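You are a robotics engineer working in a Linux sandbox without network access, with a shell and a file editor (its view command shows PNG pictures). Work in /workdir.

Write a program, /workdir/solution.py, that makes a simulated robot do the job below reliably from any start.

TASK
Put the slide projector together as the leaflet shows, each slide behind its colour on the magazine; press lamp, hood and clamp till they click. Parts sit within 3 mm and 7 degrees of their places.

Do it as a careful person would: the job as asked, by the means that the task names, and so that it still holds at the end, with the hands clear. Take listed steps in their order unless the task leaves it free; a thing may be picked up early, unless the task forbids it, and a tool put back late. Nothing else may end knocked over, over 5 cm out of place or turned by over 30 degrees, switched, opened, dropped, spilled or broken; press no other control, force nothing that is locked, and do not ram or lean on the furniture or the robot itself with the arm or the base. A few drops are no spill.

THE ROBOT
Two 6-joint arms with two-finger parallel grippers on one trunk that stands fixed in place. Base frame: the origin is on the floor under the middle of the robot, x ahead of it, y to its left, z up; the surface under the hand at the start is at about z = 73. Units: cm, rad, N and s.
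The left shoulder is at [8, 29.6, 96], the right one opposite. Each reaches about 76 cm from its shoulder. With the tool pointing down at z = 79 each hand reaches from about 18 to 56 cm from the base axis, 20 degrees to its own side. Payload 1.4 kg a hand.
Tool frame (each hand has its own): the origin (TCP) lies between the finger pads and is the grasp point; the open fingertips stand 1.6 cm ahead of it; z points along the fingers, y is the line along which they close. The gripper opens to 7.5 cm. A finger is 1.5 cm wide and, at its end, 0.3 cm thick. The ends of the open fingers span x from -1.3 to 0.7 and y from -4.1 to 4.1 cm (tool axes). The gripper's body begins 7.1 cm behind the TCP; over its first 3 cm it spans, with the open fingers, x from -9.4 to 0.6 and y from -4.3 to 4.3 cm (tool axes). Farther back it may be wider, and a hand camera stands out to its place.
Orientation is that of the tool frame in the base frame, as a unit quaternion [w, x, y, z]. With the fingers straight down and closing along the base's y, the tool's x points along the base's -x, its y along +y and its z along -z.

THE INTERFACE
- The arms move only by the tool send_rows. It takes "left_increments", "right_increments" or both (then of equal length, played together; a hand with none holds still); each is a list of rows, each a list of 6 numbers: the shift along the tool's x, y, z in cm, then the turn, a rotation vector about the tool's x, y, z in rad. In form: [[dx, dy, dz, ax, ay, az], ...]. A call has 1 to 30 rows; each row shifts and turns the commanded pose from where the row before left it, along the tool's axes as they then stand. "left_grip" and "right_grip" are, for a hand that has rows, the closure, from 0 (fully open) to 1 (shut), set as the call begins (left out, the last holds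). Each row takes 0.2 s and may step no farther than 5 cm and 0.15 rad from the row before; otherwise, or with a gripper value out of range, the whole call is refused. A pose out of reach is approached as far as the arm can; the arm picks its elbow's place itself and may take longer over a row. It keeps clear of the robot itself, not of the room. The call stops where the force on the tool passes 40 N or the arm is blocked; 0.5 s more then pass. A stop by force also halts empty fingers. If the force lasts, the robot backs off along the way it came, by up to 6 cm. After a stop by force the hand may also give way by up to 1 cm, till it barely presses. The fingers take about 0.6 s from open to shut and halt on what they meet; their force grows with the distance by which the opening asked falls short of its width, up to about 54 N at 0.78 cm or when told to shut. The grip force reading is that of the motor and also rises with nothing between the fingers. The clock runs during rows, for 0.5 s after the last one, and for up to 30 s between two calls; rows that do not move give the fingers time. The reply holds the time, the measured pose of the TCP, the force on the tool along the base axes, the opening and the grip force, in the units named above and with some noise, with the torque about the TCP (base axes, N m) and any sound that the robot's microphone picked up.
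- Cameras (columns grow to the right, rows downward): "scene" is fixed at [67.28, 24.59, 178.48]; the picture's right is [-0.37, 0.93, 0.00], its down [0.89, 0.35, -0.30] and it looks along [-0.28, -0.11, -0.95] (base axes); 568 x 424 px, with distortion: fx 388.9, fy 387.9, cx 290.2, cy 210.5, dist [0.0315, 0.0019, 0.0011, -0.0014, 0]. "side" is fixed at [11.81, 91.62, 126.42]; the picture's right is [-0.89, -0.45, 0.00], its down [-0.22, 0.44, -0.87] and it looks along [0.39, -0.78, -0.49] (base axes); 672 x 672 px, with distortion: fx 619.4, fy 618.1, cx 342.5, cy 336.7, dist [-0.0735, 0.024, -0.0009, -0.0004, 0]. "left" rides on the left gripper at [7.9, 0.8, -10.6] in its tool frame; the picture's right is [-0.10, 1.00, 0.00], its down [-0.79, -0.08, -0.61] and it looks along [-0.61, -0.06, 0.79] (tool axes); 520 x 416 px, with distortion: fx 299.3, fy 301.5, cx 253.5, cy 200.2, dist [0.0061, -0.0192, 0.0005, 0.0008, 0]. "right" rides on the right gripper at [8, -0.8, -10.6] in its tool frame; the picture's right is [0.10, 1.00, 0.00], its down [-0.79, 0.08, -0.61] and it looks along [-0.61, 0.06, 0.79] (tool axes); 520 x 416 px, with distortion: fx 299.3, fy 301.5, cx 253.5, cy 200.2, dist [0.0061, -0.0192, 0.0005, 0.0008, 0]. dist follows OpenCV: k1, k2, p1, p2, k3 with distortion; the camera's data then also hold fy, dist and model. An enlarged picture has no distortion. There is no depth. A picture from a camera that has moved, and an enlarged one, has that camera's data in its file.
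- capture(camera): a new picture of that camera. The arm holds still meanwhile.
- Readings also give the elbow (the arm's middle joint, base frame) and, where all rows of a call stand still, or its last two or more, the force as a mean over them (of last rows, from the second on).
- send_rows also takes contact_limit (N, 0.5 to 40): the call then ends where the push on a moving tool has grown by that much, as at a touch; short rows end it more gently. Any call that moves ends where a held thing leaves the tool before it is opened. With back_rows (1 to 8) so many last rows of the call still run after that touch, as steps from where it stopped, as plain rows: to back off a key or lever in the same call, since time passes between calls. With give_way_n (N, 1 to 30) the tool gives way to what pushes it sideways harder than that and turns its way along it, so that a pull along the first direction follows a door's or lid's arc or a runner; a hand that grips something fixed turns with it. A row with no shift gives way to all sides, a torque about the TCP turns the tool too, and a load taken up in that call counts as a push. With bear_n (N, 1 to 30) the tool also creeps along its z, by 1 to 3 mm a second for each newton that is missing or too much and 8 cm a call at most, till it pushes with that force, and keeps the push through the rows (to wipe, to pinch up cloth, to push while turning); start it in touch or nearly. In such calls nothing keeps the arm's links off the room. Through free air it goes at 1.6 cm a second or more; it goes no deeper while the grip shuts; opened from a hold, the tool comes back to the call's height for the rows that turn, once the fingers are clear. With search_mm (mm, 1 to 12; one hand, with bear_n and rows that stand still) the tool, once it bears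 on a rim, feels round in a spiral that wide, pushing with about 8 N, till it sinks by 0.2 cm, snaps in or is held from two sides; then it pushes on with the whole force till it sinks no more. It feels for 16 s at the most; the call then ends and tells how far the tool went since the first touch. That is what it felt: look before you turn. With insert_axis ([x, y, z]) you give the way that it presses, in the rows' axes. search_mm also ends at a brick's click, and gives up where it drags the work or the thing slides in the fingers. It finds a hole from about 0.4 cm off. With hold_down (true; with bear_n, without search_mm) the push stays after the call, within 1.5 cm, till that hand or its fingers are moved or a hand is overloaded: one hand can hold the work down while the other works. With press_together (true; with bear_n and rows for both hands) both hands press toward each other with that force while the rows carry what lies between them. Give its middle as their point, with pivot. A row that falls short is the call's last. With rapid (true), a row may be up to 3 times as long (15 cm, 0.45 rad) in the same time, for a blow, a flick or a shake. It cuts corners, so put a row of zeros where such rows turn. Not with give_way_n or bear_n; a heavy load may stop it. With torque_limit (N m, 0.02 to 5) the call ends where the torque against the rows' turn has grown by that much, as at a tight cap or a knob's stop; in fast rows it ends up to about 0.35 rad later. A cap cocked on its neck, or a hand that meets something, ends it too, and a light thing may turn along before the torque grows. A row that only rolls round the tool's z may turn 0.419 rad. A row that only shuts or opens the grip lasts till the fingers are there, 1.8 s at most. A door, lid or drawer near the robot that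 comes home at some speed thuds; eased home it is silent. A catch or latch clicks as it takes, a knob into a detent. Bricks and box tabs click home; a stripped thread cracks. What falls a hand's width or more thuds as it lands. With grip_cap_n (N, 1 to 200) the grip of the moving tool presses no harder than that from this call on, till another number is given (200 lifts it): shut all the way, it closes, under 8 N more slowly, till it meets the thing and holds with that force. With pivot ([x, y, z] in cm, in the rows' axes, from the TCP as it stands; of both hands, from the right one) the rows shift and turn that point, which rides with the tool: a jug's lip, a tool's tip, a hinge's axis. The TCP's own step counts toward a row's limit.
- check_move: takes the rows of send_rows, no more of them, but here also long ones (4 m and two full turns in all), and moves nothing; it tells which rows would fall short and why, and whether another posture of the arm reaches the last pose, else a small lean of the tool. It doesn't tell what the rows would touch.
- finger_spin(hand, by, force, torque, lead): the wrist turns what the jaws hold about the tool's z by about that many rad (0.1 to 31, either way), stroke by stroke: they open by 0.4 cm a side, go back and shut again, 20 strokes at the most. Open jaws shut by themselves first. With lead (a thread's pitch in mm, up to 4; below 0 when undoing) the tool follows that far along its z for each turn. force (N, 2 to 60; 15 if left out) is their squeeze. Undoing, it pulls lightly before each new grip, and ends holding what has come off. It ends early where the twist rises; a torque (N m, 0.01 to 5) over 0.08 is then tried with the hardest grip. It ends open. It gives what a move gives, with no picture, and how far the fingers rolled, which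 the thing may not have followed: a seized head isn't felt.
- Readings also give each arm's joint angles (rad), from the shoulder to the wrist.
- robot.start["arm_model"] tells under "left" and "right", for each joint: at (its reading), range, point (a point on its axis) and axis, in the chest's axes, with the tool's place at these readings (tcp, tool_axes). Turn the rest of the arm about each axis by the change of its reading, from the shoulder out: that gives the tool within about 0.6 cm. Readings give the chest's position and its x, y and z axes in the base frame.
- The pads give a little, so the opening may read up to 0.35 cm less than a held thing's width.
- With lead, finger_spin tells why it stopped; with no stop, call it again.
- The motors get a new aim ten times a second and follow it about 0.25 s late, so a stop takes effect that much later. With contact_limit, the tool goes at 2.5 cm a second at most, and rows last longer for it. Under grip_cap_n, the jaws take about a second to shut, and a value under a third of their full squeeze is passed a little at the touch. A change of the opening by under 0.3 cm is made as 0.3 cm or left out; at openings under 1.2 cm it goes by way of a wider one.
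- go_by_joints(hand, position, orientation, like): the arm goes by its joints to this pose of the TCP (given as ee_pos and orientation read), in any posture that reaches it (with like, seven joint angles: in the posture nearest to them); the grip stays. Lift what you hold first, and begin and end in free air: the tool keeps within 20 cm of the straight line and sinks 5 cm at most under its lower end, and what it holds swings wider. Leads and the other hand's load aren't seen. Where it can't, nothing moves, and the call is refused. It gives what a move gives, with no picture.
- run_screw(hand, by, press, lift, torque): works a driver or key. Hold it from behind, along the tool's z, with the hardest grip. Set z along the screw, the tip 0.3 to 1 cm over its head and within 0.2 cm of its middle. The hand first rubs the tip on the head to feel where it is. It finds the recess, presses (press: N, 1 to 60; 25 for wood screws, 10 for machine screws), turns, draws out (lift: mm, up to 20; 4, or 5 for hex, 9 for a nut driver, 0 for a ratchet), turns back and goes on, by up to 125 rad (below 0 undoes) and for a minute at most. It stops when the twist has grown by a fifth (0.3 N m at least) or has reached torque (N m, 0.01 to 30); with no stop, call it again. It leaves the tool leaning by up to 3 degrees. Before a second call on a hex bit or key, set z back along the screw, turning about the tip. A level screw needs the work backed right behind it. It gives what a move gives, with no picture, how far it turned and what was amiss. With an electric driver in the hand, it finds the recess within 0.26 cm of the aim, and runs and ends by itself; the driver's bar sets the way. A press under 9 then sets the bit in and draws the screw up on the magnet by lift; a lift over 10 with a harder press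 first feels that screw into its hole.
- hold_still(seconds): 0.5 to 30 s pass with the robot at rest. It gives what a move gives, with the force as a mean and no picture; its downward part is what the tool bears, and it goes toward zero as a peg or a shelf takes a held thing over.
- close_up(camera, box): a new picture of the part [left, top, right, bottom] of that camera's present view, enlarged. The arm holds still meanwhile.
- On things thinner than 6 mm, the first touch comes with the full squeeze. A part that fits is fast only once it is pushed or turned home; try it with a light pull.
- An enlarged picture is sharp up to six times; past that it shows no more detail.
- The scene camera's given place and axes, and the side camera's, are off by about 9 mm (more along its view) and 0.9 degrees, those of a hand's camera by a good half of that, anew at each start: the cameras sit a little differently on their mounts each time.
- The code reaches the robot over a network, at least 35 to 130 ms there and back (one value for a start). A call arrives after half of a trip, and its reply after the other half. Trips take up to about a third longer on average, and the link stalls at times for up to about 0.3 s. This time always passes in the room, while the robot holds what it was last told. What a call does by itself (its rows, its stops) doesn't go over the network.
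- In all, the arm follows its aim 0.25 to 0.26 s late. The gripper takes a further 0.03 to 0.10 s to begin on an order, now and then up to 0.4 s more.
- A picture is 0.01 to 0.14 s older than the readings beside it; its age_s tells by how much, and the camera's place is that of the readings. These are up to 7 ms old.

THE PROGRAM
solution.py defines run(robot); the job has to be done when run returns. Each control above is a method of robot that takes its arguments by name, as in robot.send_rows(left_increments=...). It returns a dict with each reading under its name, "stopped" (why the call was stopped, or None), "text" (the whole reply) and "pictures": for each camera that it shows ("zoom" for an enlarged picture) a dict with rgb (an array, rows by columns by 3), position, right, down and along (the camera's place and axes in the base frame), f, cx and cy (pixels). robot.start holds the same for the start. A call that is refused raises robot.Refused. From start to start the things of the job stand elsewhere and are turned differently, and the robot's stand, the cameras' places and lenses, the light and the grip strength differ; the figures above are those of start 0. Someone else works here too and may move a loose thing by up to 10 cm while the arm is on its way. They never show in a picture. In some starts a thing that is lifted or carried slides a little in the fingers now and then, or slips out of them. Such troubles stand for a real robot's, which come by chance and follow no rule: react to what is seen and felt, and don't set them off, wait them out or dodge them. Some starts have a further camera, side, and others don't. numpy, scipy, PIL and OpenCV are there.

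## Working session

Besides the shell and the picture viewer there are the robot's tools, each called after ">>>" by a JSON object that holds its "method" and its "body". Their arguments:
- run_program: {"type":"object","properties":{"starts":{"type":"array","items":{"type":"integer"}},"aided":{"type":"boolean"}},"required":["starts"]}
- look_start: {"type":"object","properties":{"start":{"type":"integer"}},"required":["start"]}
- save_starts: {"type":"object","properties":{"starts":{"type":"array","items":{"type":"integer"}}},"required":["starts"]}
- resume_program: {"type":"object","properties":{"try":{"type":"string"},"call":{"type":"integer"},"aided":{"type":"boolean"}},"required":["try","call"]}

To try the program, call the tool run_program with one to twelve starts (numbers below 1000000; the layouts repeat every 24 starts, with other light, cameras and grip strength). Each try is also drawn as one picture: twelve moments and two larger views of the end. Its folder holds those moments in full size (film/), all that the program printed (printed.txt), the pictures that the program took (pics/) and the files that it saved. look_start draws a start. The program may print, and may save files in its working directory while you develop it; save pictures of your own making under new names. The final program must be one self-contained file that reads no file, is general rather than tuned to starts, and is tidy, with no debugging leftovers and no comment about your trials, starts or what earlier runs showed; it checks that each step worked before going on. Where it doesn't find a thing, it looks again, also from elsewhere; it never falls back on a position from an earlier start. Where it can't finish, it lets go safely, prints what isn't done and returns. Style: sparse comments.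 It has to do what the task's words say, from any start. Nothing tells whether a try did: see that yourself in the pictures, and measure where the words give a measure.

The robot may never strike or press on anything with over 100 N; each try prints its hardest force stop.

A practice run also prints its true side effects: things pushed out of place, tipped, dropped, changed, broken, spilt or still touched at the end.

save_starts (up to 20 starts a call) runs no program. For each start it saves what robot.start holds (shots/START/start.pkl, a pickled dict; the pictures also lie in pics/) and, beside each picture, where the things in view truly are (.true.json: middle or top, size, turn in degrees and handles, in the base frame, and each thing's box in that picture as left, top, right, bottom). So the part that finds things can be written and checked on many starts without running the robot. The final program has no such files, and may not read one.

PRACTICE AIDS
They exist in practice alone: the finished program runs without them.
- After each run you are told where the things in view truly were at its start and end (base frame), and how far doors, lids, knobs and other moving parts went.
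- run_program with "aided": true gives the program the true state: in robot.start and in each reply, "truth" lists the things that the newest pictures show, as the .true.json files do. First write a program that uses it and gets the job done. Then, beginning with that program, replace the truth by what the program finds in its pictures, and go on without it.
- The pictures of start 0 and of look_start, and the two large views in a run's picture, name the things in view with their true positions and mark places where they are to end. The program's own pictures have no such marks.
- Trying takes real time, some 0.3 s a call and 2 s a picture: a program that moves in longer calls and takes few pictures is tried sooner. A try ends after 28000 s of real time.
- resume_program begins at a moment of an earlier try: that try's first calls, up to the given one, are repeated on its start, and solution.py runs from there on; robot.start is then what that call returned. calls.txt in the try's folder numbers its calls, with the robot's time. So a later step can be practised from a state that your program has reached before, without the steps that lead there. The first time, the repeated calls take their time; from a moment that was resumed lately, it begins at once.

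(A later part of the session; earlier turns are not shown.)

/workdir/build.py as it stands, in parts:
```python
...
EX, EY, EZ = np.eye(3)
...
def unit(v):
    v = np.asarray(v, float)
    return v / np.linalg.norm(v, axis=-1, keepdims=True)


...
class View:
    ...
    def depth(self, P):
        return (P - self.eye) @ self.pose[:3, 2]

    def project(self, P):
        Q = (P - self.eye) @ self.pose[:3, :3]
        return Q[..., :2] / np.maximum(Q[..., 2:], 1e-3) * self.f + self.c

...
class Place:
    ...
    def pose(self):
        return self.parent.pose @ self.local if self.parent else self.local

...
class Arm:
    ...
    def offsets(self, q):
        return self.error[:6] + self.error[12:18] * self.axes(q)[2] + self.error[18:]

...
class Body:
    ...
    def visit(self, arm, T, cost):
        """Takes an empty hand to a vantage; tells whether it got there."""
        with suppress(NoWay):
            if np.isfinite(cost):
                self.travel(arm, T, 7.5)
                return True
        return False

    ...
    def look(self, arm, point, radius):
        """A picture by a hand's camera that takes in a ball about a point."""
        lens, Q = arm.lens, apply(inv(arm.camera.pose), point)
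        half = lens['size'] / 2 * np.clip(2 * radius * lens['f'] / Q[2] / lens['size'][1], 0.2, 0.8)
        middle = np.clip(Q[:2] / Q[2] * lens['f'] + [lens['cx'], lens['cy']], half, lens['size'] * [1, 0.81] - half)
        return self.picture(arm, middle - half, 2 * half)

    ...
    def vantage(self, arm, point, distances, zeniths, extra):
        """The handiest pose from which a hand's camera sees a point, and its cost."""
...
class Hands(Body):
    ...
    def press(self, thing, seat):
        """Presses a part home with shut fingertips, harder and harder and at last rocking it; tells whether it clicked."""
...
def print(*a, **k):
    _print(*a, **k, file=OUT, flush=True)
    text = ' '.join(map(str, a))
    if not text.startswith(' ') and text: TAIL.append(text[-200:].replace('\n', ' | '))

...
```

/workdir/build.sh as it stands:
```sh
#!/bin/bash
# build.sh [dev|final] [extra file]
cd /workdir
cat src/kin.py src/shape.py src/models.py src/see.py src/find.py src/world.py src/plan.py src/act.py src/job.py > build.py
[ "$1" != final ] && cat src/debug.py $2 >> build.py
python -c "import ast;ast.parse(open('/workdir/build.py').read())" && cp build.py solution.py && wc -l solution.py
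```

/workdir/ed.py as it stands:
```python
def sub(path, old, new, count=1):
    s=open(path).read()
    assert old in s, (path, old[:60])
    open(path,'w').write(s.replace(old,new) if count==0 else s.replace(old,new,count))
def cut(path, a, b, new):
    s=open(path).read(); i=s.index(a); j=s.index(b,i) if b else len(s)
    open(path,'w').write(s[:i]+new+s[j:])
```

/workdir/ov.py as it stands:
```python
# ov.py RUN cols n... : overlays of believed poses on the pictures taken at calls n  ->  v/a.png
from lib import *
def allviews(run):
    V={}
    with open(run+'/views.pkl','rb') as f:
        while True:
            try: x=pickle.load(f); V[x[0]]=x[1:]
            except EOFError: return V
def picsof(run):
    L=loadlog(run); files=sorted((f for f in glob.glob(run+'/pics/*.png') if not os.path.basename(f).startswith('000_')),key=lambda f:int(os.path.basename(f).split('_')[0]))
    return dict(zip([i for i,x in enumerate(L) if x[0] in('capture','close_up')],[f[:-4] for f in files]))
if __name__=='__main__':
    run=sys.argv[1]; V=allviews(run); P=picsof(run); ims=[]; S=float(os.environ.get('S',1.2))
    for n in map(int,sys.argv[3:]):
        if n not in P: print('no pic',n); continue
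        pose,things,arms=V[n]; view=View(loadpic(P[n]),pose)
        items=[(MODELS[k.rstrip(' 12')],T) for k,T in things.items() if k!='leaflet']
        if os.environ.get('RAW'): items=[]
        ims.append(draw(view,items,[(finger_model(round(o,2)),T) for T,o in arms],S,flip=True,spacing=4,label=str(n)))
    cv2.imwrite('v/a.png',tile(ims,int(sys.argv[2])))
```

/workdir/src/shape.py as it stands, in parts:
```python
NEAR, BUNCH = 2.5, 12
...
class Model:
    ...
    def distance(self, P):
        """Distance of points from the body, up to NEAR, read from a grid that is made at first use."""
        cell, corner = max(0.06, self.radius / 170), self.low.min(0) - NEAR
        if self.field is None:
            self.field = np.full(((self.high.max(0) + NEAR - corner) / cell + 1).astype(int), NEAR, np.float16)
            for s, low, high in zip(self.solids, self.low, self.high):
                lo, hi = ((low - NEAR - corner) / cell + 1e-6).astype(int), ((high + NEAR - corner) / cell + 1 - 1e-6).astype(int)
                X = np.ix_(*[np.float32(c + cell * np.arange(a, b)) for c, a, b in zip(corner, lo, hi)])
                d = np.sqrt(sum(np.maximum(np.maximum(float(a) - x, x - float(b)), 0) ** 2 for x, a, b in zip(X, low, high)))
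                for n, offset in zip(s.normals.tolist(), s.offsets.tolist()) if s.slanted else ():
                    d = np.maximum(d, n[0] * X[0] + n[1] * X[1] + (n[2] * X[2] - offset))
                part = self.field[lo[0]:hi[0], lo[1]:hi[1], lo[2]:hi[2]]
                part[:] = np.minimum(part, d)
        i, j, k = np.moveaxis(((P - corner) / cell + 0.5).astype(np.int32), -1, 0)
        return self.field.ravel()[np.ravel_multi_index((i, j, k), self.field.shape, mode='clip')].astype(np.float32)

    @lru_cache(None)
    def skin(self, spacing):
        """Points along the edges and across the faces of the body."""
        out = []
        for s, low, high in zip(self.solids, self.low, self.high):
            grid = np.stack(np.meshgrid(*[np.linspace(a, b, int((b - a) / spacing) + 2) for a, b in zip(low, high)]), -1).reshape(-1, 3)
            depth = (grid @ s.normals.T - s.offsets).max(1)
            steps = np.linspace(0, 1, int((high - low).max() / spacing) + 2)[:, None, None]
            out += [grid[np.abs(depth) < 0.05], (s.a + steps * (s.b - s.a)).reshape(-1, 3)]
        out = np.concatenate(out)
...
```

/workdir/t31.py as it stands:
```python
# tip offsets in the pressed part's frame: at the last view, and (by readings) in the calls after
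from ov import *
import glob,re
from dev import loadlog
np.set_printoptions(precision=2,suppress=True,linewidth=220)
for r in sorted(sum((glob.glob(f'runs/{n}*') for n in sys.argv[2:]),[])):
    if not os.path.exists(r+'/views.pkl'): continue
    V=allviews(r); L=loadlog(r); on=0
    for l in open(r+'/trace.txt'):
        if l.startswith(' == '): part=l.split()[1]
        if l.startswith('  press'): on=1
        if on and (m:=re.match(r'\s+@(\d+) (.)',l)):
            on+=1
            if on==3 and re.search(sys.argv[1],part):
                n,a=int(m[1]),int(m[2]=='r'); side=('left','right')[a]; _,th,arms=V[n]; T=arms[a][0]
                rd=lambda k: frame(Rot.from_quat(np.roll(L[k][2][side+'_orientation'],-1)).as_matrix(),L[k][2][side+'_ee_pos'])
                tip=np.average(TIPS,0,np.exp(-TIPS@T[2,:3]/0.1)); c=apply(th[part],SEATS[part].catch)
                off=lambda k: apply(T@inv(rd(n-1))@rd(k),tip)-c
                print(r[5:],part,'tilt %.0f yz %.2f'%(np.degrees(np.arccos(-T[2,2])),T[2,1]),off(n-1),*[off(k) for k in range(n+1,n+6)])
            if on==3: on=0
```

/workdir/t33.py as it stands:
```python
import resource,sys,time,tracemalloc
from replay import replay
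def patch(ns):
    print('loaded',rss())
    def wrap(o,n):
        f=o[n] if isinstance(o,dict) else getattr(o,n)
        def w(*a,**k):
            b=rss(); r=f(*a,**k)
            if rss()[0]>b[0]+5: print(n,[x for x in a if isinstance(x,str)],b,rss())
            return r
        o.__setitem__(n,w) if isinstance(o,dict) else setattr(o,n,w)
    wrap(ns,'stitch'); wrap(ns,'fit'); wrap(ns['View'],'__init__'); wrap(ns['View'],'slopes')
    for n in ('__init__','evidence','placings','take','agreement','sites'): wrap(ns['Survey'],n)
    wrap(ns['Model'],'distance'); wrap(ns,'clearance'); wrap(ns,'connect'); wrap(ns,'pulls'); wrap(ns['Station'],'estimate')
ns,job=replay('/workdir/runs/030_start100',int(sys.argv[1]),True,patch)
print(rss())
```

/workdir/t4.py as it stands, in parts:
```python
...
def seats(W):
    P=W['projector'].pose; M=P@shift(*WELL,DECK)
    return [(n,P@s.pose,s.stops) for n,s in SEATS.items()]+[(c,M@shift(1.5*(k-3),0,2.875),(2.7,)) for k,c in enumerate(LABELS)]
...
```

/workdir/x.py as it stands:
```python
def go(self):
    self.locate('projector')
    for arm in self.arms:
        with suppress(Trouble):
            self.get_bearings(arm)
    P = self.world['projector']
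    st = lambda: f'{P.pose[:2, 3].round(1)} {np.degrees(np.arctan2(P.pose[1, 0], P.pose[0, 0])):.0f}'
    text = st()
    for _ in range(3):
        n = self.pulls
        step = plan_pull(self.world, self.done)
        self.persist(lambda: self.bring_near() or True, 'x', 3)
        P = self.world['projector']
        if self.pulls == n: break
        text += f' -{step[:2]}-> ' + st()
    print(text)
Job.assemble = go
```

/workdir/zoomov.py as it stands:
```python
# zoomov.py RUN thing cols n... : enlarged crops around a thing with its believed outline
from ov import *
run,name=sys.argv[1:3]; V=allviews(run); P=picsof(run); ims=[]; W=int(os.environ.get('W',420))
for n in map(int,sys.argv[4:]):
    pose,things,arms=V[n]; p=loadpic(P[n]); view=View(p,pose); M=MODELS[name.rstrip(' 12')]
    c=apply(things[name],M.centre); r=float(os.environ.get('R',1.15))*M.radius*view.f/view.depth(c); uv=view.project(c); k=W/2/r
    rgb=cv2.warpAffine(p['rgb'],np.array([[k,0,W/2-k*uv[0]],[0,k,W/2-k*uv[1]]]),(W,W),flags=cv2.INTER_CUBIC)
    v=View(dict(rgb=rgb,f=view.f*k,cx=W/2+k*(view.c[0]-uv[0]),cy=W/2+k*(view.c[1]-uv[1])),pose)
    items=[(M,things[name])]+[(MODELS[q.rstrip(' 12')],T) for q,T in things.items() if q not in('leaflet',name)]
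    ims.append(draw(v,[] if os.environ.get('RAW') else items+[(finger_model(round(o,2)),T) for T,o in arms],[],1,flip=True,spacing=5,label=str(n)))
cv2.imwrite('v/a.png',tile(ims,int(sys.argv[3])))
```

```bash
cd /workdir && export OMP_NUM_THREADS=1 OPENBLAS_NUM_THREADS=1 && cat > p.py <<'EOF'
from ed import *
S='src/shape.py'
cut(S,"        if self.field is None:","    @lru_cache(None)\n    def skin",'''        if self.field is None:
            self.field = np.full(((self.high.max(0) + NEAR - corner) / cell + 1).astype(int), 100 * NEAR, np.uint8)
            for s, low, high in zip(self.solids, self.low, self.high):
                lo, hi = ((low - NEAR - corner) / cell + 1e-6).astype(int), ((high + NEAR - corner) / cell + 1 - 1e-6).astype(int)
                for first in range(lo[0], hi[0], 24):
                    part = self.field[first:min(first + 24, hi[0]), lo[1]:hi[1], lo[2]:hi[2]]
                    X = np.ix_(*[np.float32(c + cell * (a + np.arange(n))) for c, a, n in zip(corner, (first, *lo[1:]), part.shape)])
                    d = np.sqrt(sum(np.maximum(np.maximum(float(a) - x, x - float(b)), 0) ** 2 for x, a, b in zip(X, low, high)))
                    for n, offset in zip(s.normals.tolist(), s.offsets.tolist()) if s.slanted else ():
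                        d = np.maximum(d, n[0] * X[0] + n[1] * X[1] + (n[2] * X[2] - offset))
                    part[:] = np.minimum(part, 100 * d + 0.5)
        i, j, k = np.moveaxis(((P - corner) / cell + 0.5).astype(np.int32), -1, 0)
        return self.field.ravel()[np.ravel_multi_index((i, j, k), self.field.shape, mode='clip')].astype(np.float32) / 100

''')
EOF
python p.py; ./build.sh dev; python t33.py 25 | tail -4; python chk.py; python resume.py 030_start110 414 && sed -n '/#409 /,/#428 /p' runs/030_start110/trace.txt | cut -c1-170
```

```text
2685 solution.py
evidence [] (360, 323) (368, 328)
evidence [] (368, 328) (374, 374)
placings ['lamp'] (360, 317) (374, 374)
(377, 339)
undefined set()
unused {'__getitem__', '__getattr__'}
2707 solution.py
    #409 t=892.3 r n=15 [59.05, -2.49, 84.84] F[-5.1, -1.2, -0.1] op=3.1/0.1 
    #410 t=893.7 r n=4 [58.77, -3.78, 87.01] F[-0.1, 0.1, -0.8] op=3.1/0.1 
    @411 r   projector 0.57/539/c2 d=0.36,0.5;   optics tr 0.70/235/c1 d=0.03,0.1;   hood 0.63/120/c1 d=0.01,0.1;  *clamp 0.68/125/c0 d=0.07,1.1
    @412 l   projector 0.60/348/c0 d=0.02,0.0;   hood 0.83/202/c1 d=0.02,0.1;  *clamp 0.70/121/c3 d=1.22,1.8
    #413 t=897.5 r n=13 [48.39, -5.21, 93.51] F[-0.2, 1.3, 0.0] op=7.49/0.1 
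    @414 r   projector 0.63/379/c1 d=0.25,0.3;   hood 0.82/94/c2 d=0.03,0.0;  *clamp 0.66/149/c13 d=1.04,1.8
  in_seat True [ 0.16 -0.    1.15] [8.54 4.03 5.25]
  press
    #415 t=902.4 l n=20 [13.64, 60.37, 101.4] F[0.2, 0.2, 0.2] op=7.46/0.1 
    #416 t=906.6 r n=18 [58.71, 1.25, 87.97] F[-1.2, 0.1, -0.4] op=3.0/0.1 
    @417 r   projector 0.64/670/c1 d=0.08,0.2;  *clamp 0.62/113/c2 d=0.07,0.1
    #418 t=910.6 r n=16 [58.85, 1.05, 85.07] F[-1.9, -1.1, -0.3] op=0.0/33.2 
    @419 r   projector 0.65/760/c0 d=0.08,0.1;  *clamp 0.56/99/c1 d=0.04,0.1
    #420 t=914.1 r n=14 [58.76, 1.09, 84.75] F[0.5, 0.1, 0.1] op=0.0/33.7 
    #421 t=917.1 r n=12 [58.92, 1.03, 84.21] F[-3.9, -1.6, 4.4] op=0.0/33.8 
    #422 t=918.9 r n=6 [59.1, 1.04, 83.96] F[-3.7, -1.9, 8.7] op=0.0/33.3 
    #423 t=920.4 r n=5 [59.15, 0.98, 83.8] F[-2.1, -1.9, 15.0] op=0.0/33.5 
    #424 t=923.4 r n=12 [59.05, 1.04, 83.63] F[-1.9, -1.9, 18.3] op=0.0/33.5 
    #425 t=926.8 r n=14 [58.87, 0.95, 83.22] F[-3.6, -2.6, 22.7] op=0.0/34.3 
    #426 t=931.3 r n=20 [59.18, 0.96, 83.31] F[-4.5, -3.5, 21.4] op=0.0/33.7 
    #427 t=937.9 r n=30 [60.87, 0.85, 82.67] F[0.8, 0.0, 17.4] op=0.0/33.7 
    #428 t=938.6 r n=1 [60.74, 0.97, 82.56] F[-0.3, -0.8, 18.9] op=0.0/33.2 
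```

>>> {"method": "resume_program", "body": {"try": "030_start110", "call": 414}}

```text
start 110: the program ran to its end; ended at 1075 s after 76 calls; force stops 0; side effects: none; picture: runs/031_start110/film.png
truly, at the start (base frame, cm): slide projector middle [54.0, 0.5, 77.8], turned -4.0 degrees; lamp mirror middle [44.4, 40.1, 76.3], turned -90.0 degrees; condenser middle [43.8, 37.4, 75.8], turned -102.0 degrees; heat filter middle [44.3, 25.0, 76.3], turned -90.0 degrees; condenser middle [53.6, 39.1, 76.3], turned -60.0 degrees; projection lens middle [64.9, -17.8, 76.0], turned -164.0 degrees; slide magazine middle [52.8, -27.8, 75.1], turned -91.0 degrees; green slide middle [42.8, -27.4, 76.3], turned -91.0 degrees; red slide middle [42.9, -18.4, 76.3], turned -91.0 degrees; white slide middle [42.7, -36.4, 76.3], turned -91.0 degrees; blue slide middle [42.8, -30.4, 76.3], turned -91.0 degrees; yellow slide middle [42.9, -24.4, 76.3], turned -91.0 degrees; purple slide middle [42.8, -33.4, 76.3], turned -91.0 degrees; orange slide middle [42.9, -21.4, 76.3], turned -91.0 degrees; projector lamp middle [46.3, 21.7, 74.9], turned -135.0 degrees; lamp hood middle [61.0, 22.0, 78.1], turned -130.0 degrees
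truly, at the end (base frame, cm): slide projector middle [50.3, -2.5, 77.8], turned -5.0 degrees; lamp mirror middle [39.6, 2.5, 79.3], turned -5.0 degrees; condenser middle [50.0, 1.5, 79.3], turned 175.0 degrees; heat filter middle [47.9, 1.8, 79.3], turned -5.0 degrees; condenser middle [45.7, 1.9, 79.3], turned -5.0 degrees; projection lens middle [59.6, 0.8, 79.3], turned -5.0 degrees; slide magazine middle [52.8, -27.8, 75.1], turned -91.0 degrees; green slide middle [42.8, -27.4, 76.3], turned -91.0 degrees; red slide middle [42.9, -18.4, 76.3], turned -91.0 degrees; white slide middle [42.7, -36.4, 76.3], turned -91.0 degrees; blue slide middle [42.8, -30.4, 76.3], turned -91.0 degrees; yellow slide middle [42.9, -24.4, 76.3], turned -91.0 degrees; purple slide middle [42.8, -33.4, 76.3], turned -91.0 degrees; orange slide middle [42.9, -21.4, 76.3], turned -91.0 degrees; projector lamp middle [42.6, 2.2, 79.0], turned -116.0 degrees; lamp hood middle [44.8, 2.0, 80.3], turned -5.0 degrees
the right arm was held up
found missing []
no click clamp
Not done: magazine, red, orange, yellow, green, blue, purple, white
cpu 8 calls 76
```

```bash
cd /workdir && sed -n 1,110p runs/031_start110/trace.txt | grep -v "^    @\|feel left" | cut -c1-150
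```

```text
 == clamp (call 0, t=0)
    #3 t=901.0 r n=6 [49.8, -7.79, 93.75] F[-0.5, 0.0, -1.1] op=7.49/0.1 
  in_seat True [0.1  0.02 1.12] [8.46 4.04 5.27]
  press
    #5 t=906.0 r n=20 [58.81, 1.0, 87.92] F[2.6, 1.3, 0.9] op=3.0/0.0 
    #7 t=910.2 r n=16 [58.79, 1.19, 85.03] F[0.5, -0.4, 0.0] op=0.0/34.1 
    #9 t=913.8 r n=14 [58.73, 1.1, 84.79] F[-1.1, -0.1, -0.6] op=0.0/33.5 
    #10 t=916.1 r n=9 [58.93, 1.25, 84.46] F[0.2, 0.8, 1.2] op=0.0/33.4 
    #11 t=919.5 r n=14 [59.05, 1.15, 83.99] F[-0.8, -0.6, 10.1] op=0.0/33.6 
    #12 t=922.2 r n=11 [59.04, 1.02, 83.75] F[-3.1, -1.6, 13.2] op=0.0/33.5 
    #13 t=925.6 r n=14 [58.86, 1.04, 83.51] F[-1.5, -1.2, 19.0] op=0.0/33.9 
    #14 t=929.0 r n=14 [58.7, 0.93, 83.14] F[-2.0, -1.8, 22.4] op=0.0/33.8 
    #15 t=932.6 r n=15 [58.48, 0.8, 82.36] F[-4.0, -0.7, 25.3] op=0.0/33.2 
    #16 t=936.3 r n=16 [58.56, 0.82, 82.83] F[-3.7, -1.0, 25.2] op=0.0/33.7 
    #17 t=940.5 r n=18 [58.66, 0.75, 83.03] F[-2.0, -1.2, 25.4] op=0.0/33.3 
    #18 t=945.5 r n=22 [58.7, 0.7, 83.02] F[-3.9, 0.4, 23.3] op=0.0/33.4 
    #19 t=950.9 r n=24 [58.49, 0.64, 82.17] F[-3.1, -0.9, 31.1] op=0.0/33.2 
    #20 t=956.5 r n=23 [59.84, 1.77, 85.39] F[-2.9, -1.5, 1.8] op=0.0/33.9 stopped in row 23 (right hand): the arm was blocked (hand on something outs
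    #21 t=957.3 r n=1 [59.34, 1.38, 84.29] F[-3.7, -1.4, 2.3] op=0.0/33.6  stops so far: 1
    #22 t=958.8 r n=4 [57.51, 0.1, 84.19] F[-5.2, -1.9, -1.1] op=3.0/0.1  stops so far: 1
    #23 t=960.2 r n=4 [57.32, -0.21, 83.66] F[-2.7, -0.1, 3.4] op=3.0/0.2  stops so far: 1
the right arm was held up
    #24 t=961.0 r n=1 [57.36, -0.21, 83.68] F[0.3, -0.3, 3.8] op=3.0/0.2  stops so far: 1
    #25 t=962.9 r n=7 [55.14, -1.3, 85.68] F[-0.3, 0.2, -0.4] op=3.0/0.1  stops so far: 1
    #26 t=964.3 r n=4 [54.55, -1.67, 84.75] F[-3.3, -2.2, 1.2] op=3.0/0.1  stops so far: 1
    #27 t=968.9 l n=20 [13.52, 60.54, 101.44] F[0.3, -0.3, -0.9] op=7.46/0.1  stops so far: 1
    #28 t=974.9 r n=27 [13.65, -61.08, 102.33] F[0.9, -0.1, -0.3] op=3.0/0.2  stops so far: 1
  stock @38
  *slide tra 0.76/577/c0 d=0.02,0.0
  *optics tr 0.75/518/c0 d=0.01,0.0
  *projector 0.57/608/c0 d=0.00,0.0
found missing []
    #39 t=982.5 l n=25 [45.87, 3.19, 93.92] F[-1.9, 1.0, -0.5] op=7.46/0.0  stops so far: 1
    #41 t=983.7 l n=1 [45.9, 3.21, 93.92] F[0.9, 0.5, 0.4] op=7.46/0.1  stops so far: 1
  in_seat True [0.1  0.03 0.82] [8.47 4.05 5.28]
  press
    #43 t=987.7 l n=16 [58.37, 0.67, 87.61] F[1.7, -1.0, 0.3] op=2.98/0.1  stops so far: 1
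    #45 t=991.9 l n=17 [58.49, 0.91, 84.15] F[0.6, -0.8, -0.1] op=0.0/13.5  stops so far: 1
    #47 t=995.4 l n=14 [58.59, 0.91, 84.13] F[2.4, -1.1, 1.0] op=0.0/14.2  stops so far: 1
    #48 t=997.8 l n=9 [58.8, 0.59, 84.1] F[2.3, -2.3, 2.0] op=0.0/13.8  stops so far: 1
    #49 t=1001.2 l n=14 [59.01, 0.63, 83.67] F[0.0, -0.9, 7.1] op=0.0/13.8  stops so far: 1
    #50 t=1003.7 l n=10 [58.97, 0.58, 83.48] F[-1.6, 1.2, 12.2] op=0.0/13.7  stops so far: 1
    #51 t=1006.9 l n=13 [59.08, 0.63, 83.25] F[-1.7, 2.4, 16.6] op=0.0/14.3  stops so far: 1
    #52 t=1010.3 l n=14 [58.97, 0.72, 82.84] F[-3.2, 2.3, 21.3] op=0.0/13.9  stops so far: 1
    #53 t=1013.8 l n=15 [58.85, 0.98, 82.06] F[-3.5, 0.6, 25.9] op=0.0/13.5  stops so far: 1
    #54 t=1017.6 l n=16 [59.01, 0.95, 82.59] F[-2.1, 1.0, 24.6] op=0.0/13.5  stops so far: 1
    #55 t=1021.8 l n=18 [59.07, 0.98, 82.72] F[-3.6, 2.9, 23.6] op=0.0/13.0  stops so far: 1
    #56 t=1026.7 l n=22 [59.13, 1.03, 82.7] F[-2.1, -0.1, 23.4] op=0.0/13.5  stops so far: 1
    #57 t=1030.1 l n=14 [59.68, 0.81, 83.9] F[-0.6, 0.2, 1.6] op=0.0/13.8  stops so far: 1
    #58 t=1031.7 l n=5 [58.29, 0.92, 86.12] F[-1.1, 0.6, -0.8] op=3.0/0.0  stops so far: 1
no click clamp
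    #60 t=1035.8 l n=16 [46.0, 2.89, 93.42] F[-0.1, -1.2, 0.6] op=7.44/0.1  stops so far: 1
  in_seat True [0.09 0.02 0.53] [8.46 4.04 5.27]
  press
    #62 t=1040.7 l n=20 [58.7, 0.38, 87.99] F[-1.5, 1.5, -0.7] op=2.95/0.1  stops so far: 1
    #64 t=1044.9 l n=17 [58.79, 0.47, 84.7] F[0.0, 0.5, -0.2] op=0.0/41.5  stops so far: 1
    #66 t=1048.5 l n=14 [58.84, 0.33, 84.42] F[-0.6, -1.3, 0.0] op=0.0/41.7  stops so far: 1
    #67 t=1050.9 l n=9 [59.01, 0.22, 84.39] F[-0.5, 0.5, 1.6] op=0.0/41.4  stops so far: 1
    #68 t=1054.3 l n=14 [58.83, 0.12, 83.99] F[-1.8, 0.8, 9.6] op=0.0/41.7  stops so far: 1
    #69 t=1057.2 l n=11 [58.64, 0.1, 83.79] F[-2.4, 1.2, 14.2] op=0.0/41.6  stops so far: 1
    #70 t=1060.4 l n=13 [58.4, 0.2, 83.49] F[-2.3, 1.4, 18.2] op=0.0/41.1  heard: snap stops so far: 1
    #71 t=1062.9 l n=10 [58.71, 0.2, 84.27] F[2.4, -1.8, 2.0] op=0.0/41.5  stops so far: 1
    #72 t=1064.3 l n=4 [58.76, 0.39, 86.91] F[-4.1, 2.1, -0.3] op=3.0/0.1  stops so far: 1
  clicked True
    #74 t=1069.3 l n=20 [46.09, 3.09, 93.47] F[0.3, -0.6, -0.1] op=7.46/0.0  stops so far: 1
  in_seat True [0.07 0.02 0.46] [8.43 4.05 5.27]
  finish (call 75)
    #76 t=1075.2 l n=25 [13.65, 60.46, 101.52] F[-0.2, 2.5, 1.0] op=7.46/0.1  stops so far: 1
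Not done: magazine, red, orange, yellow, green, blue, purple, white
cpu 8 calls 76
```

```bash
cd /workdir && export OMP_NUM_THREADS=1 OPENBLAS_NUM_THREADS=1 && sed -i "s/'tilt %.0f yz %.2f'%(np.degrees(np.arccos(-T\[2,2\])),T\[2,1\])/'tilt %.0f xz %.2f yz %.2f yaw %.0f'%(np.degrees(np.arccos(-T[2,2])),T[2,0],T[2,1],np.degrees(np.arccos(abs(T[:3,1]@th[part][:3,1]))))/; s/for k in range(n+1,n+6)\])/for k in range(n+2,n+7)],[round(L[k][2][side+'_wrist_force'][2]) for k in range(n+2,n+7)],[k-n-2 for k in range(n+2,n+9) if 'snap' in L[k][2].get('text','')])/" t31.py && sed -i 's/off(n-1),\*/*/' t31.py && python - <<'EOF'
s=open('/workdir/t31.py').read()
s=s.replace("                print(r[5:]","                with suppress(KeyError): print(r[5:]")
open('/workdir/t31.py','w').write(s)
EOF
python t31.py clamp 031 030 028 | cut -c1-220; sed -n '/#20 /p' runs/031_start110/trace.txt
```

```text
028_start85 clamp tilt 8 xz 0.03 yz 0.13 yaw 17 [ 0.01 -0.04  0.1 ] [-0.07 -0.17  0.01] [-0.17 -0.25 -0.11] [-0.24 -0.37 -0.21] [-0.38 -0.24 -0.38] [4, 10, 14, 17, 20] [4]
028_start86 clamp tilt 23 xz 0.11 yz -0.37 yaw 47 [0.09 0.1  0.11] [ 0.    0.2  -0.14] [-0.09  0.25 -0.3 ] [-0.25  0.25 -0.53] [-0.42  0.11 -0.8 ] [5, 8, 15, 17, 22] [4]
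028_start88 clamp tilt 0 xz 0.00 yz -0.00 yaw 43 [0.04 0.02 0.17] [-0.02  0.13  0.11] [-0.08  0.26  0.05] [-0.19  0.24 -0.07] [-0.03  0.08  0.14] [4, 9, 13, 18, 0] [3]
028_start91 clamp tilt 8 xz 0.04 yz -0.13 yaw 51 [0.07 0.16 0.16] [-0.04  0.21  0.  ] [-0.04  0.22 -0.13] [-0.22  0.19 -0.33] [0.06 0.14 0.17] [5, 8, 14, 16, 0] [3]
028_start93 clamp tilt 0 xz 0.00 yz -0.00 yaw 47 [-0.05  0.12  0.04] [-0.08  0.2  -0.12] [-0.13  0.22 -0.29] [-0.21  0.3  -0.48] [-0.    0.16  0.01] [3, 9, 13, 16, 1] [3]
028_start95 clamp tilt 1 xz 0.00 yz -0.01 yaw 66 [ 0.09 -0.    0.17] [-0.04 -0.    0.09] [0.01 0.09 0.01] [-0.06  0.11 -0.17] [ 0.06 -0.04  0.13] [6, 7, 13, 15, 1] [3]
030_start100 clamp tilt 8 xz 0.03 yz -0.13 yaw 44 [0.13 0.15 0.25] [0.01 0.23 0.16] [0.01 0.33 0.04] [-0.12  0.17 -0.09] [ 0.17 -0.06  0.31] [5, 8, 13, 18, 0] [3]
030_start101 clamp tilt 15 xz 0.07 yz -0.25 yaw 43 [0.15 0.05 0.1 ] [ 0.1   0.16 -0.07] [ 0.05  0.23 -0.27] [-0.03  0.22 -0.39] [-0.22 -0.03 -0.62] [4, 9, 12, 17, 22] [4]
030_start102 clamp tilt 1 xz 0.01 yz -0.01 yaw 10 [0.01 0.07 0.24] [-0.2   0.23  0.16] [-0.27  0.24  0.05] [-0.29  0.27 -0.11] [0.02 0.13 0.27] [4, 8, 11, 17, -1] [3]
030_start103 clamp tilt 16 xz 0.07 yz -0.26 yaw 71 [ 0.01  0.04 -0.04] [ 0.08  0.14 -0.19] [ 0.05  0.27 -0.34] [-0.12  0.26 -0.55] [-0.04  0.04  0.08] [3, 10, 13, 17, 1] [3]
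030_start109 clamp tilt 15 xz 0.07 yz 0.25 yaw 29 [-0.19 -0.19 -0.05] [-0.27 -0.22 -0.17] [-0.37 -0.24 -0.28] [-0.46 -0.15 -0.48] [-0.18 -0.15  0.06] [5, 8, 14, 17, 2] [3]
030_start110 clamp tilt 23 xz 0.10 yz 0.38 yaw 72 [ 0.24 -0.03  0.11] [ 0.41 -0.03 -0.14] [ 0.45 -0.09 -0.3 ] [ 0.34 -0.03 -0.47] [ 0.15 -0.15 -0.88] [4, 9, 15, 18, 23] []
030_start110 clamp tilt 19 xz 0.09 yz 0.32 yaw 70 [0.05 0.3  0.17] [ 0.01  0.3  -0.07] [-0.06  0.24 -0.24] [-0.25  0.2  -0.54] [-0.42  0.21 -0.81] [6, 13, 16, 22, 27] []
030_start114 clamp tilt 7 xz 0.04 yz -0.12 yaw 12 [0.1  0.01 0.1 ] [ 0.02  0.03 -0.03] [-0.01  0.01 -0.1 ] [-0.05  0.18 -0.27] [0.08 0.02 0.05] [4, 9, 13, 17, 1] [3]
030_start115 clamp tilt 7 xz 0.03 yz -0.12 yaw 50 [-0.04  0.14  0.05] [-0.05  0.11 -0.04] [-0.1   0.16 -0.18] [-0.26  0.12 -0.42] [-0.03  0.11  0.09] [6, 9, 13, 16, 1] [3]
030_start117 clamp tilt 0 xz -0.00 yz -0.01 yaw 47 [ 0.01 -0.08  0.07] [-0.09 -0.01 -0.13] [-0.15 -0.04 -0.28] [-0.17  0.02 -0.37] [-0.22  0.1  -0.6 ] [4, 9, 12, 15, 19] [4]
030_start118 clamp tilt 8 xz 0.04 yz 0.13 yaw 13 [ 0.2  -0.11  0.14] [ 0.22 -0.22 -0.01] [ 0.12 -0.21 -0.22] [ 0.2  -0.02  0.18] [ 0.08 -0.    2.68] [4, 8, 13, 0, 0] [2]
031_start110 clamp tilt 23 xz 0.10 yz 0.38 yaw 72 [0.29 0.12 0.32] [ 0.39 -0.02 -0.15] [ 0.37 -0.15 -0.39] [ 0.18 -0.14 -0.63] [ 0.01 -0.26 -0.99] [1, 10, 13, 19, 22] []
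031_start110 clamp tilt 22 xz 0.10 yz -0.37 yaw 83 [ 0.42 -0.04  0.45] [0.59 0.02 0.01] [ 0.55 -0.04 -0.18] [ 0.66  0.01 -0.41] [ 0.53  0.1  -0.82] [2, 7, 12, 17, 21] []
031_start110 clamp tilt 23 xz 0.10 yz 0.37 yaw 53 [0.26 0.   0.35] [ 0.04 -0.12 -0.05] [-0.14 -0.15 -0.24] [-0.39 -0.06 -0.54] [-0.04 -0.04  0.24] [2, 10, 14, 18, 2] [3]
    #20 t=956.5 r n=23 [59.84, 1.77, 85.39] F[-2.9, -1.5, 1.8] op=0.0/33.9 stopped in row 23 (right hand): the arm was blocked (hand on something outside); the commanded pose is now the measured one stops so far: 1 stopped in row 23 (right hand): the arm was blocked (hand on something outside); the commanded pose is now the measured one
```

```bash
cd /workdir && ls runs/031_start110/film | head -20; W=470 R=1.8 python zoomov.py runs/031_start110 clamp 3 8 46 65 40 61 75
```

```text
00_0s.png
01_48s.png
02_85s.png
03_114s.png
04_173s.png
05_255s.png
06_364s.png
07_505s.png
08_700s.png
09_822s.png
10_963s.png
11_1075s.png
```

View /workdir/v/a.png

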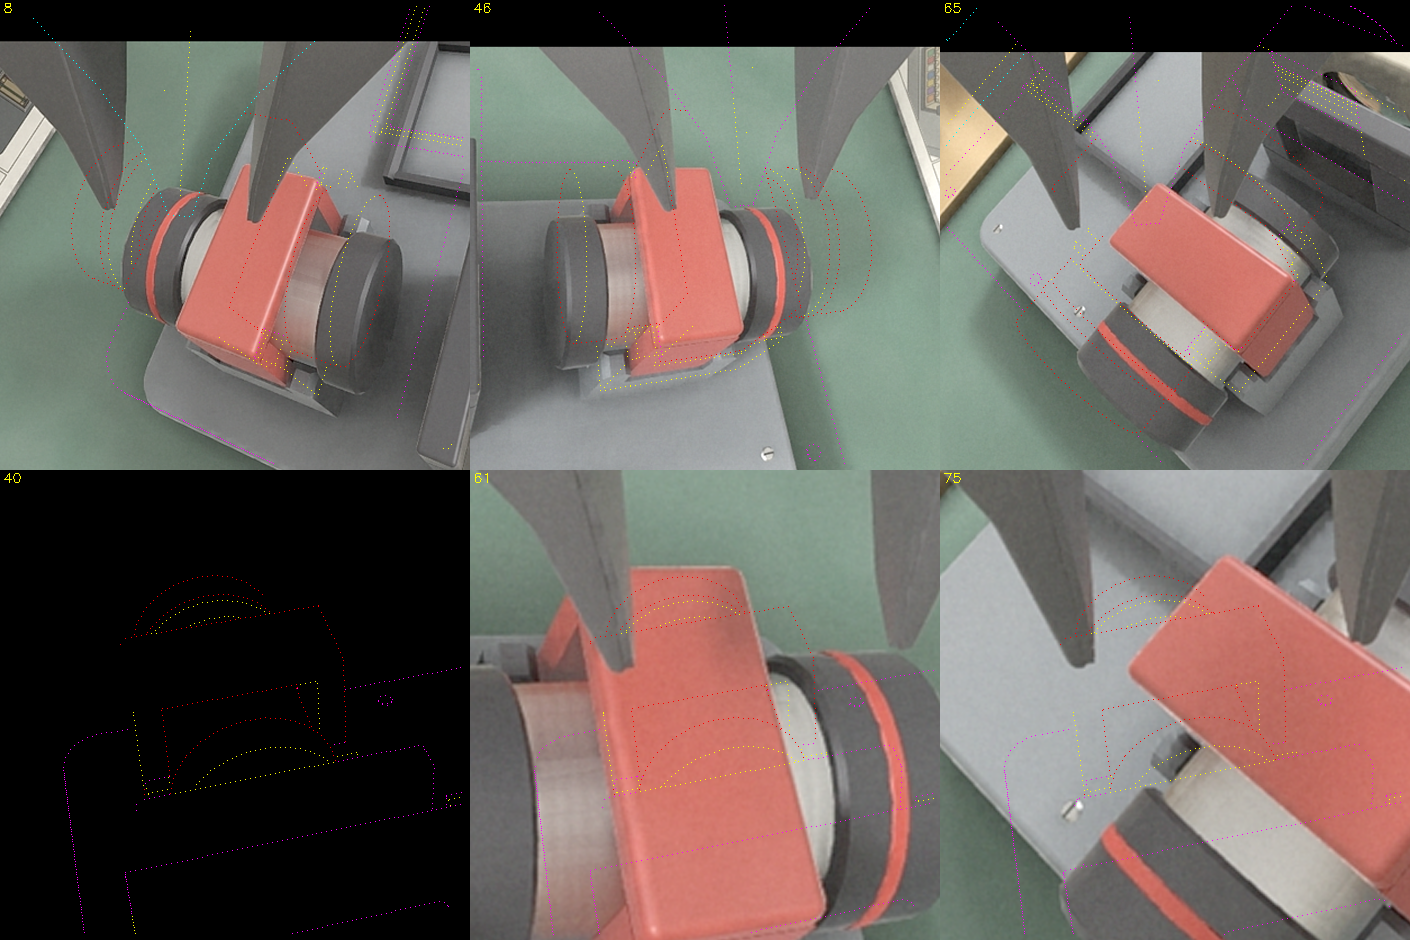

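```bash
cd /workdir && export OMP_NUM_THREADS=1 OPENBLAS_NUM_THREADS=1 && cat > b1.py <<'EOF'
def go(self):
    W=self.world; t=W['clamp']; L,R=self.arms
    point=t.centre
    T,c=self.vantage(L,point,(28,38),(55,62),lambda eye,T: 4*(1-(unit((point-eye)*[1,1,0])@t.pose[:3,1])**2))
    self.visit(L,T,c)
    self.park=lambda arm: None
    self.vain=[(0,np.zeros((4,4)))]
    send=self.send; ims=[]
    def s(arm,*a,**k):
        send(arm,*a,**k)
        if arm.opening<0.3:
            v=self.look(L,point,5); uv=v.project(point+0.8*EZ); r=4.5*v.f/v.depth(point)
            im=cv2.warpAffine(v.rgb,np.float32([[175/r,0,175-uv[0]*175/r],[0,175/r,175-uv[1]*175/r]]),(350,350))
            cv2.putText(im,str(arm.force),(5,15),0,0.5,(255,255,0)); ims.append(im)
    self.send=s
    global PRESSES
    PRESSES=PRESSES[:5]
    _ease=ease
    globals()['ease']=lambda arm,T,l: _ease(arm,T,l)+(9 if arm is L else 0)
    self.press(t,self.seats['clamp'])
    ims=(ims+[0*ims[0]]*12)[1:9]
    cv2.imwrite('m.png',np.vstack([np.hstack(ims[:4]),np.hstack(ims[4:8])])[:,:,::-1])
    self.send=send
EOF
python resume.py 030_start110 414 b1.py
```

```text
2728 solution.py
```

>>> {"method": "resume_program", "body": {"try": "030_start110", "call": 414}}

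```text
start 110: the program ran to its end; ended at 938 s after 23 calls; force stops 0; side effects: none; picture: runs/032_start110/film.png
truly, at the start (base frame, cm): slide projector middle [54.0, 0.5, 77.8], turned -4.0 degrees; lamp mirror middle [44.4, 40.1, 76.3], turned -90.0 degrees; condenser middle [43.8, 37.4, 75.8], turned -102.0 degrees; heat filter middle [44.3, 25.0, 76.3], turned -90.0 degrees; condenser middle [53.6, 39.1, 76.3], turned -60.0 degrees; projection lens middle [64.9, -17.8, 76.0], turned -164.0 degrees; slide magazine middle [52.8, -27.8, 75.1], turned -91.0 degrees; green slide middle [42.8, -27.4, 76.3], turned -91.0 degrees; red slide middle [42.9, -18.4, 76.3], turned -91.0 degrees; white slide middle [42.7, -36.4, 76.3], turned -91.0 degrees; blue slide middle [42.8, -30.4, 76.3], turned -91.0 degrees; yellow slide middle [42.9, -24.4, 76.3], turned -91.0 degrees; purple slide middle [42.8, -33.4, 76.3], turned -91.0 degrees; orange slide middle [42.9, -21.4, 76.3], turned -91.0 degrees; projector lamp middle [46.3, 21.7, 74.9], turned -135.0 degrees; lamp hood middle [61.0, 22.0, 78.1], turned -130.0 degrees
truly, at the end (base frame, cm): slide projector middle [50.3, -2.5, 77.8], turned -5.0 degrees; projection lens middle [59.6, 0.8, 79.3], turned -4.0 degrees; slide magazine middle [52.8, -27.8, 75.1], turned -91.0 degrees; green slide middle [42.8, -27.4, 76.3], turned -91.0 degrees; red slide middle [42.9, -18.4, 76.3], turned -91.0 degrees; white slide middle [42.7, -36.4, 76.3], turned -91.0 degrees; blue slide middle [42.8, -30.4, 76.3], turned -91.0 degrees; yellow slide middle [42.9, -24.4, 76.3], turned -91.0 degrees; purple slide middle [42.8, -33.4, 76.3], turned -91.0 degrees; orange slide middle [42.9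, -21.4, 76.3], turned -91.0 degrees; lamp hood middle [44.8, 2.0, 80.3], turned -5.0 degrees; lens clamp middle [59.0, 0.8, 80.3], turned -5.0 degrees; parts board middle [54.8, 32.4, 74.2], turned -90.0 degrees; leaflet middle [88.2, 5.1, 86.3], turned -100.0 degrees; parts board middle [53.3, -27.5, 74.7], turned -91.0 degrees
no click clamp
Not done: clamp, magazine, red, orange, yellow, green, blue, purple, white
cpu 2 calls 23
```

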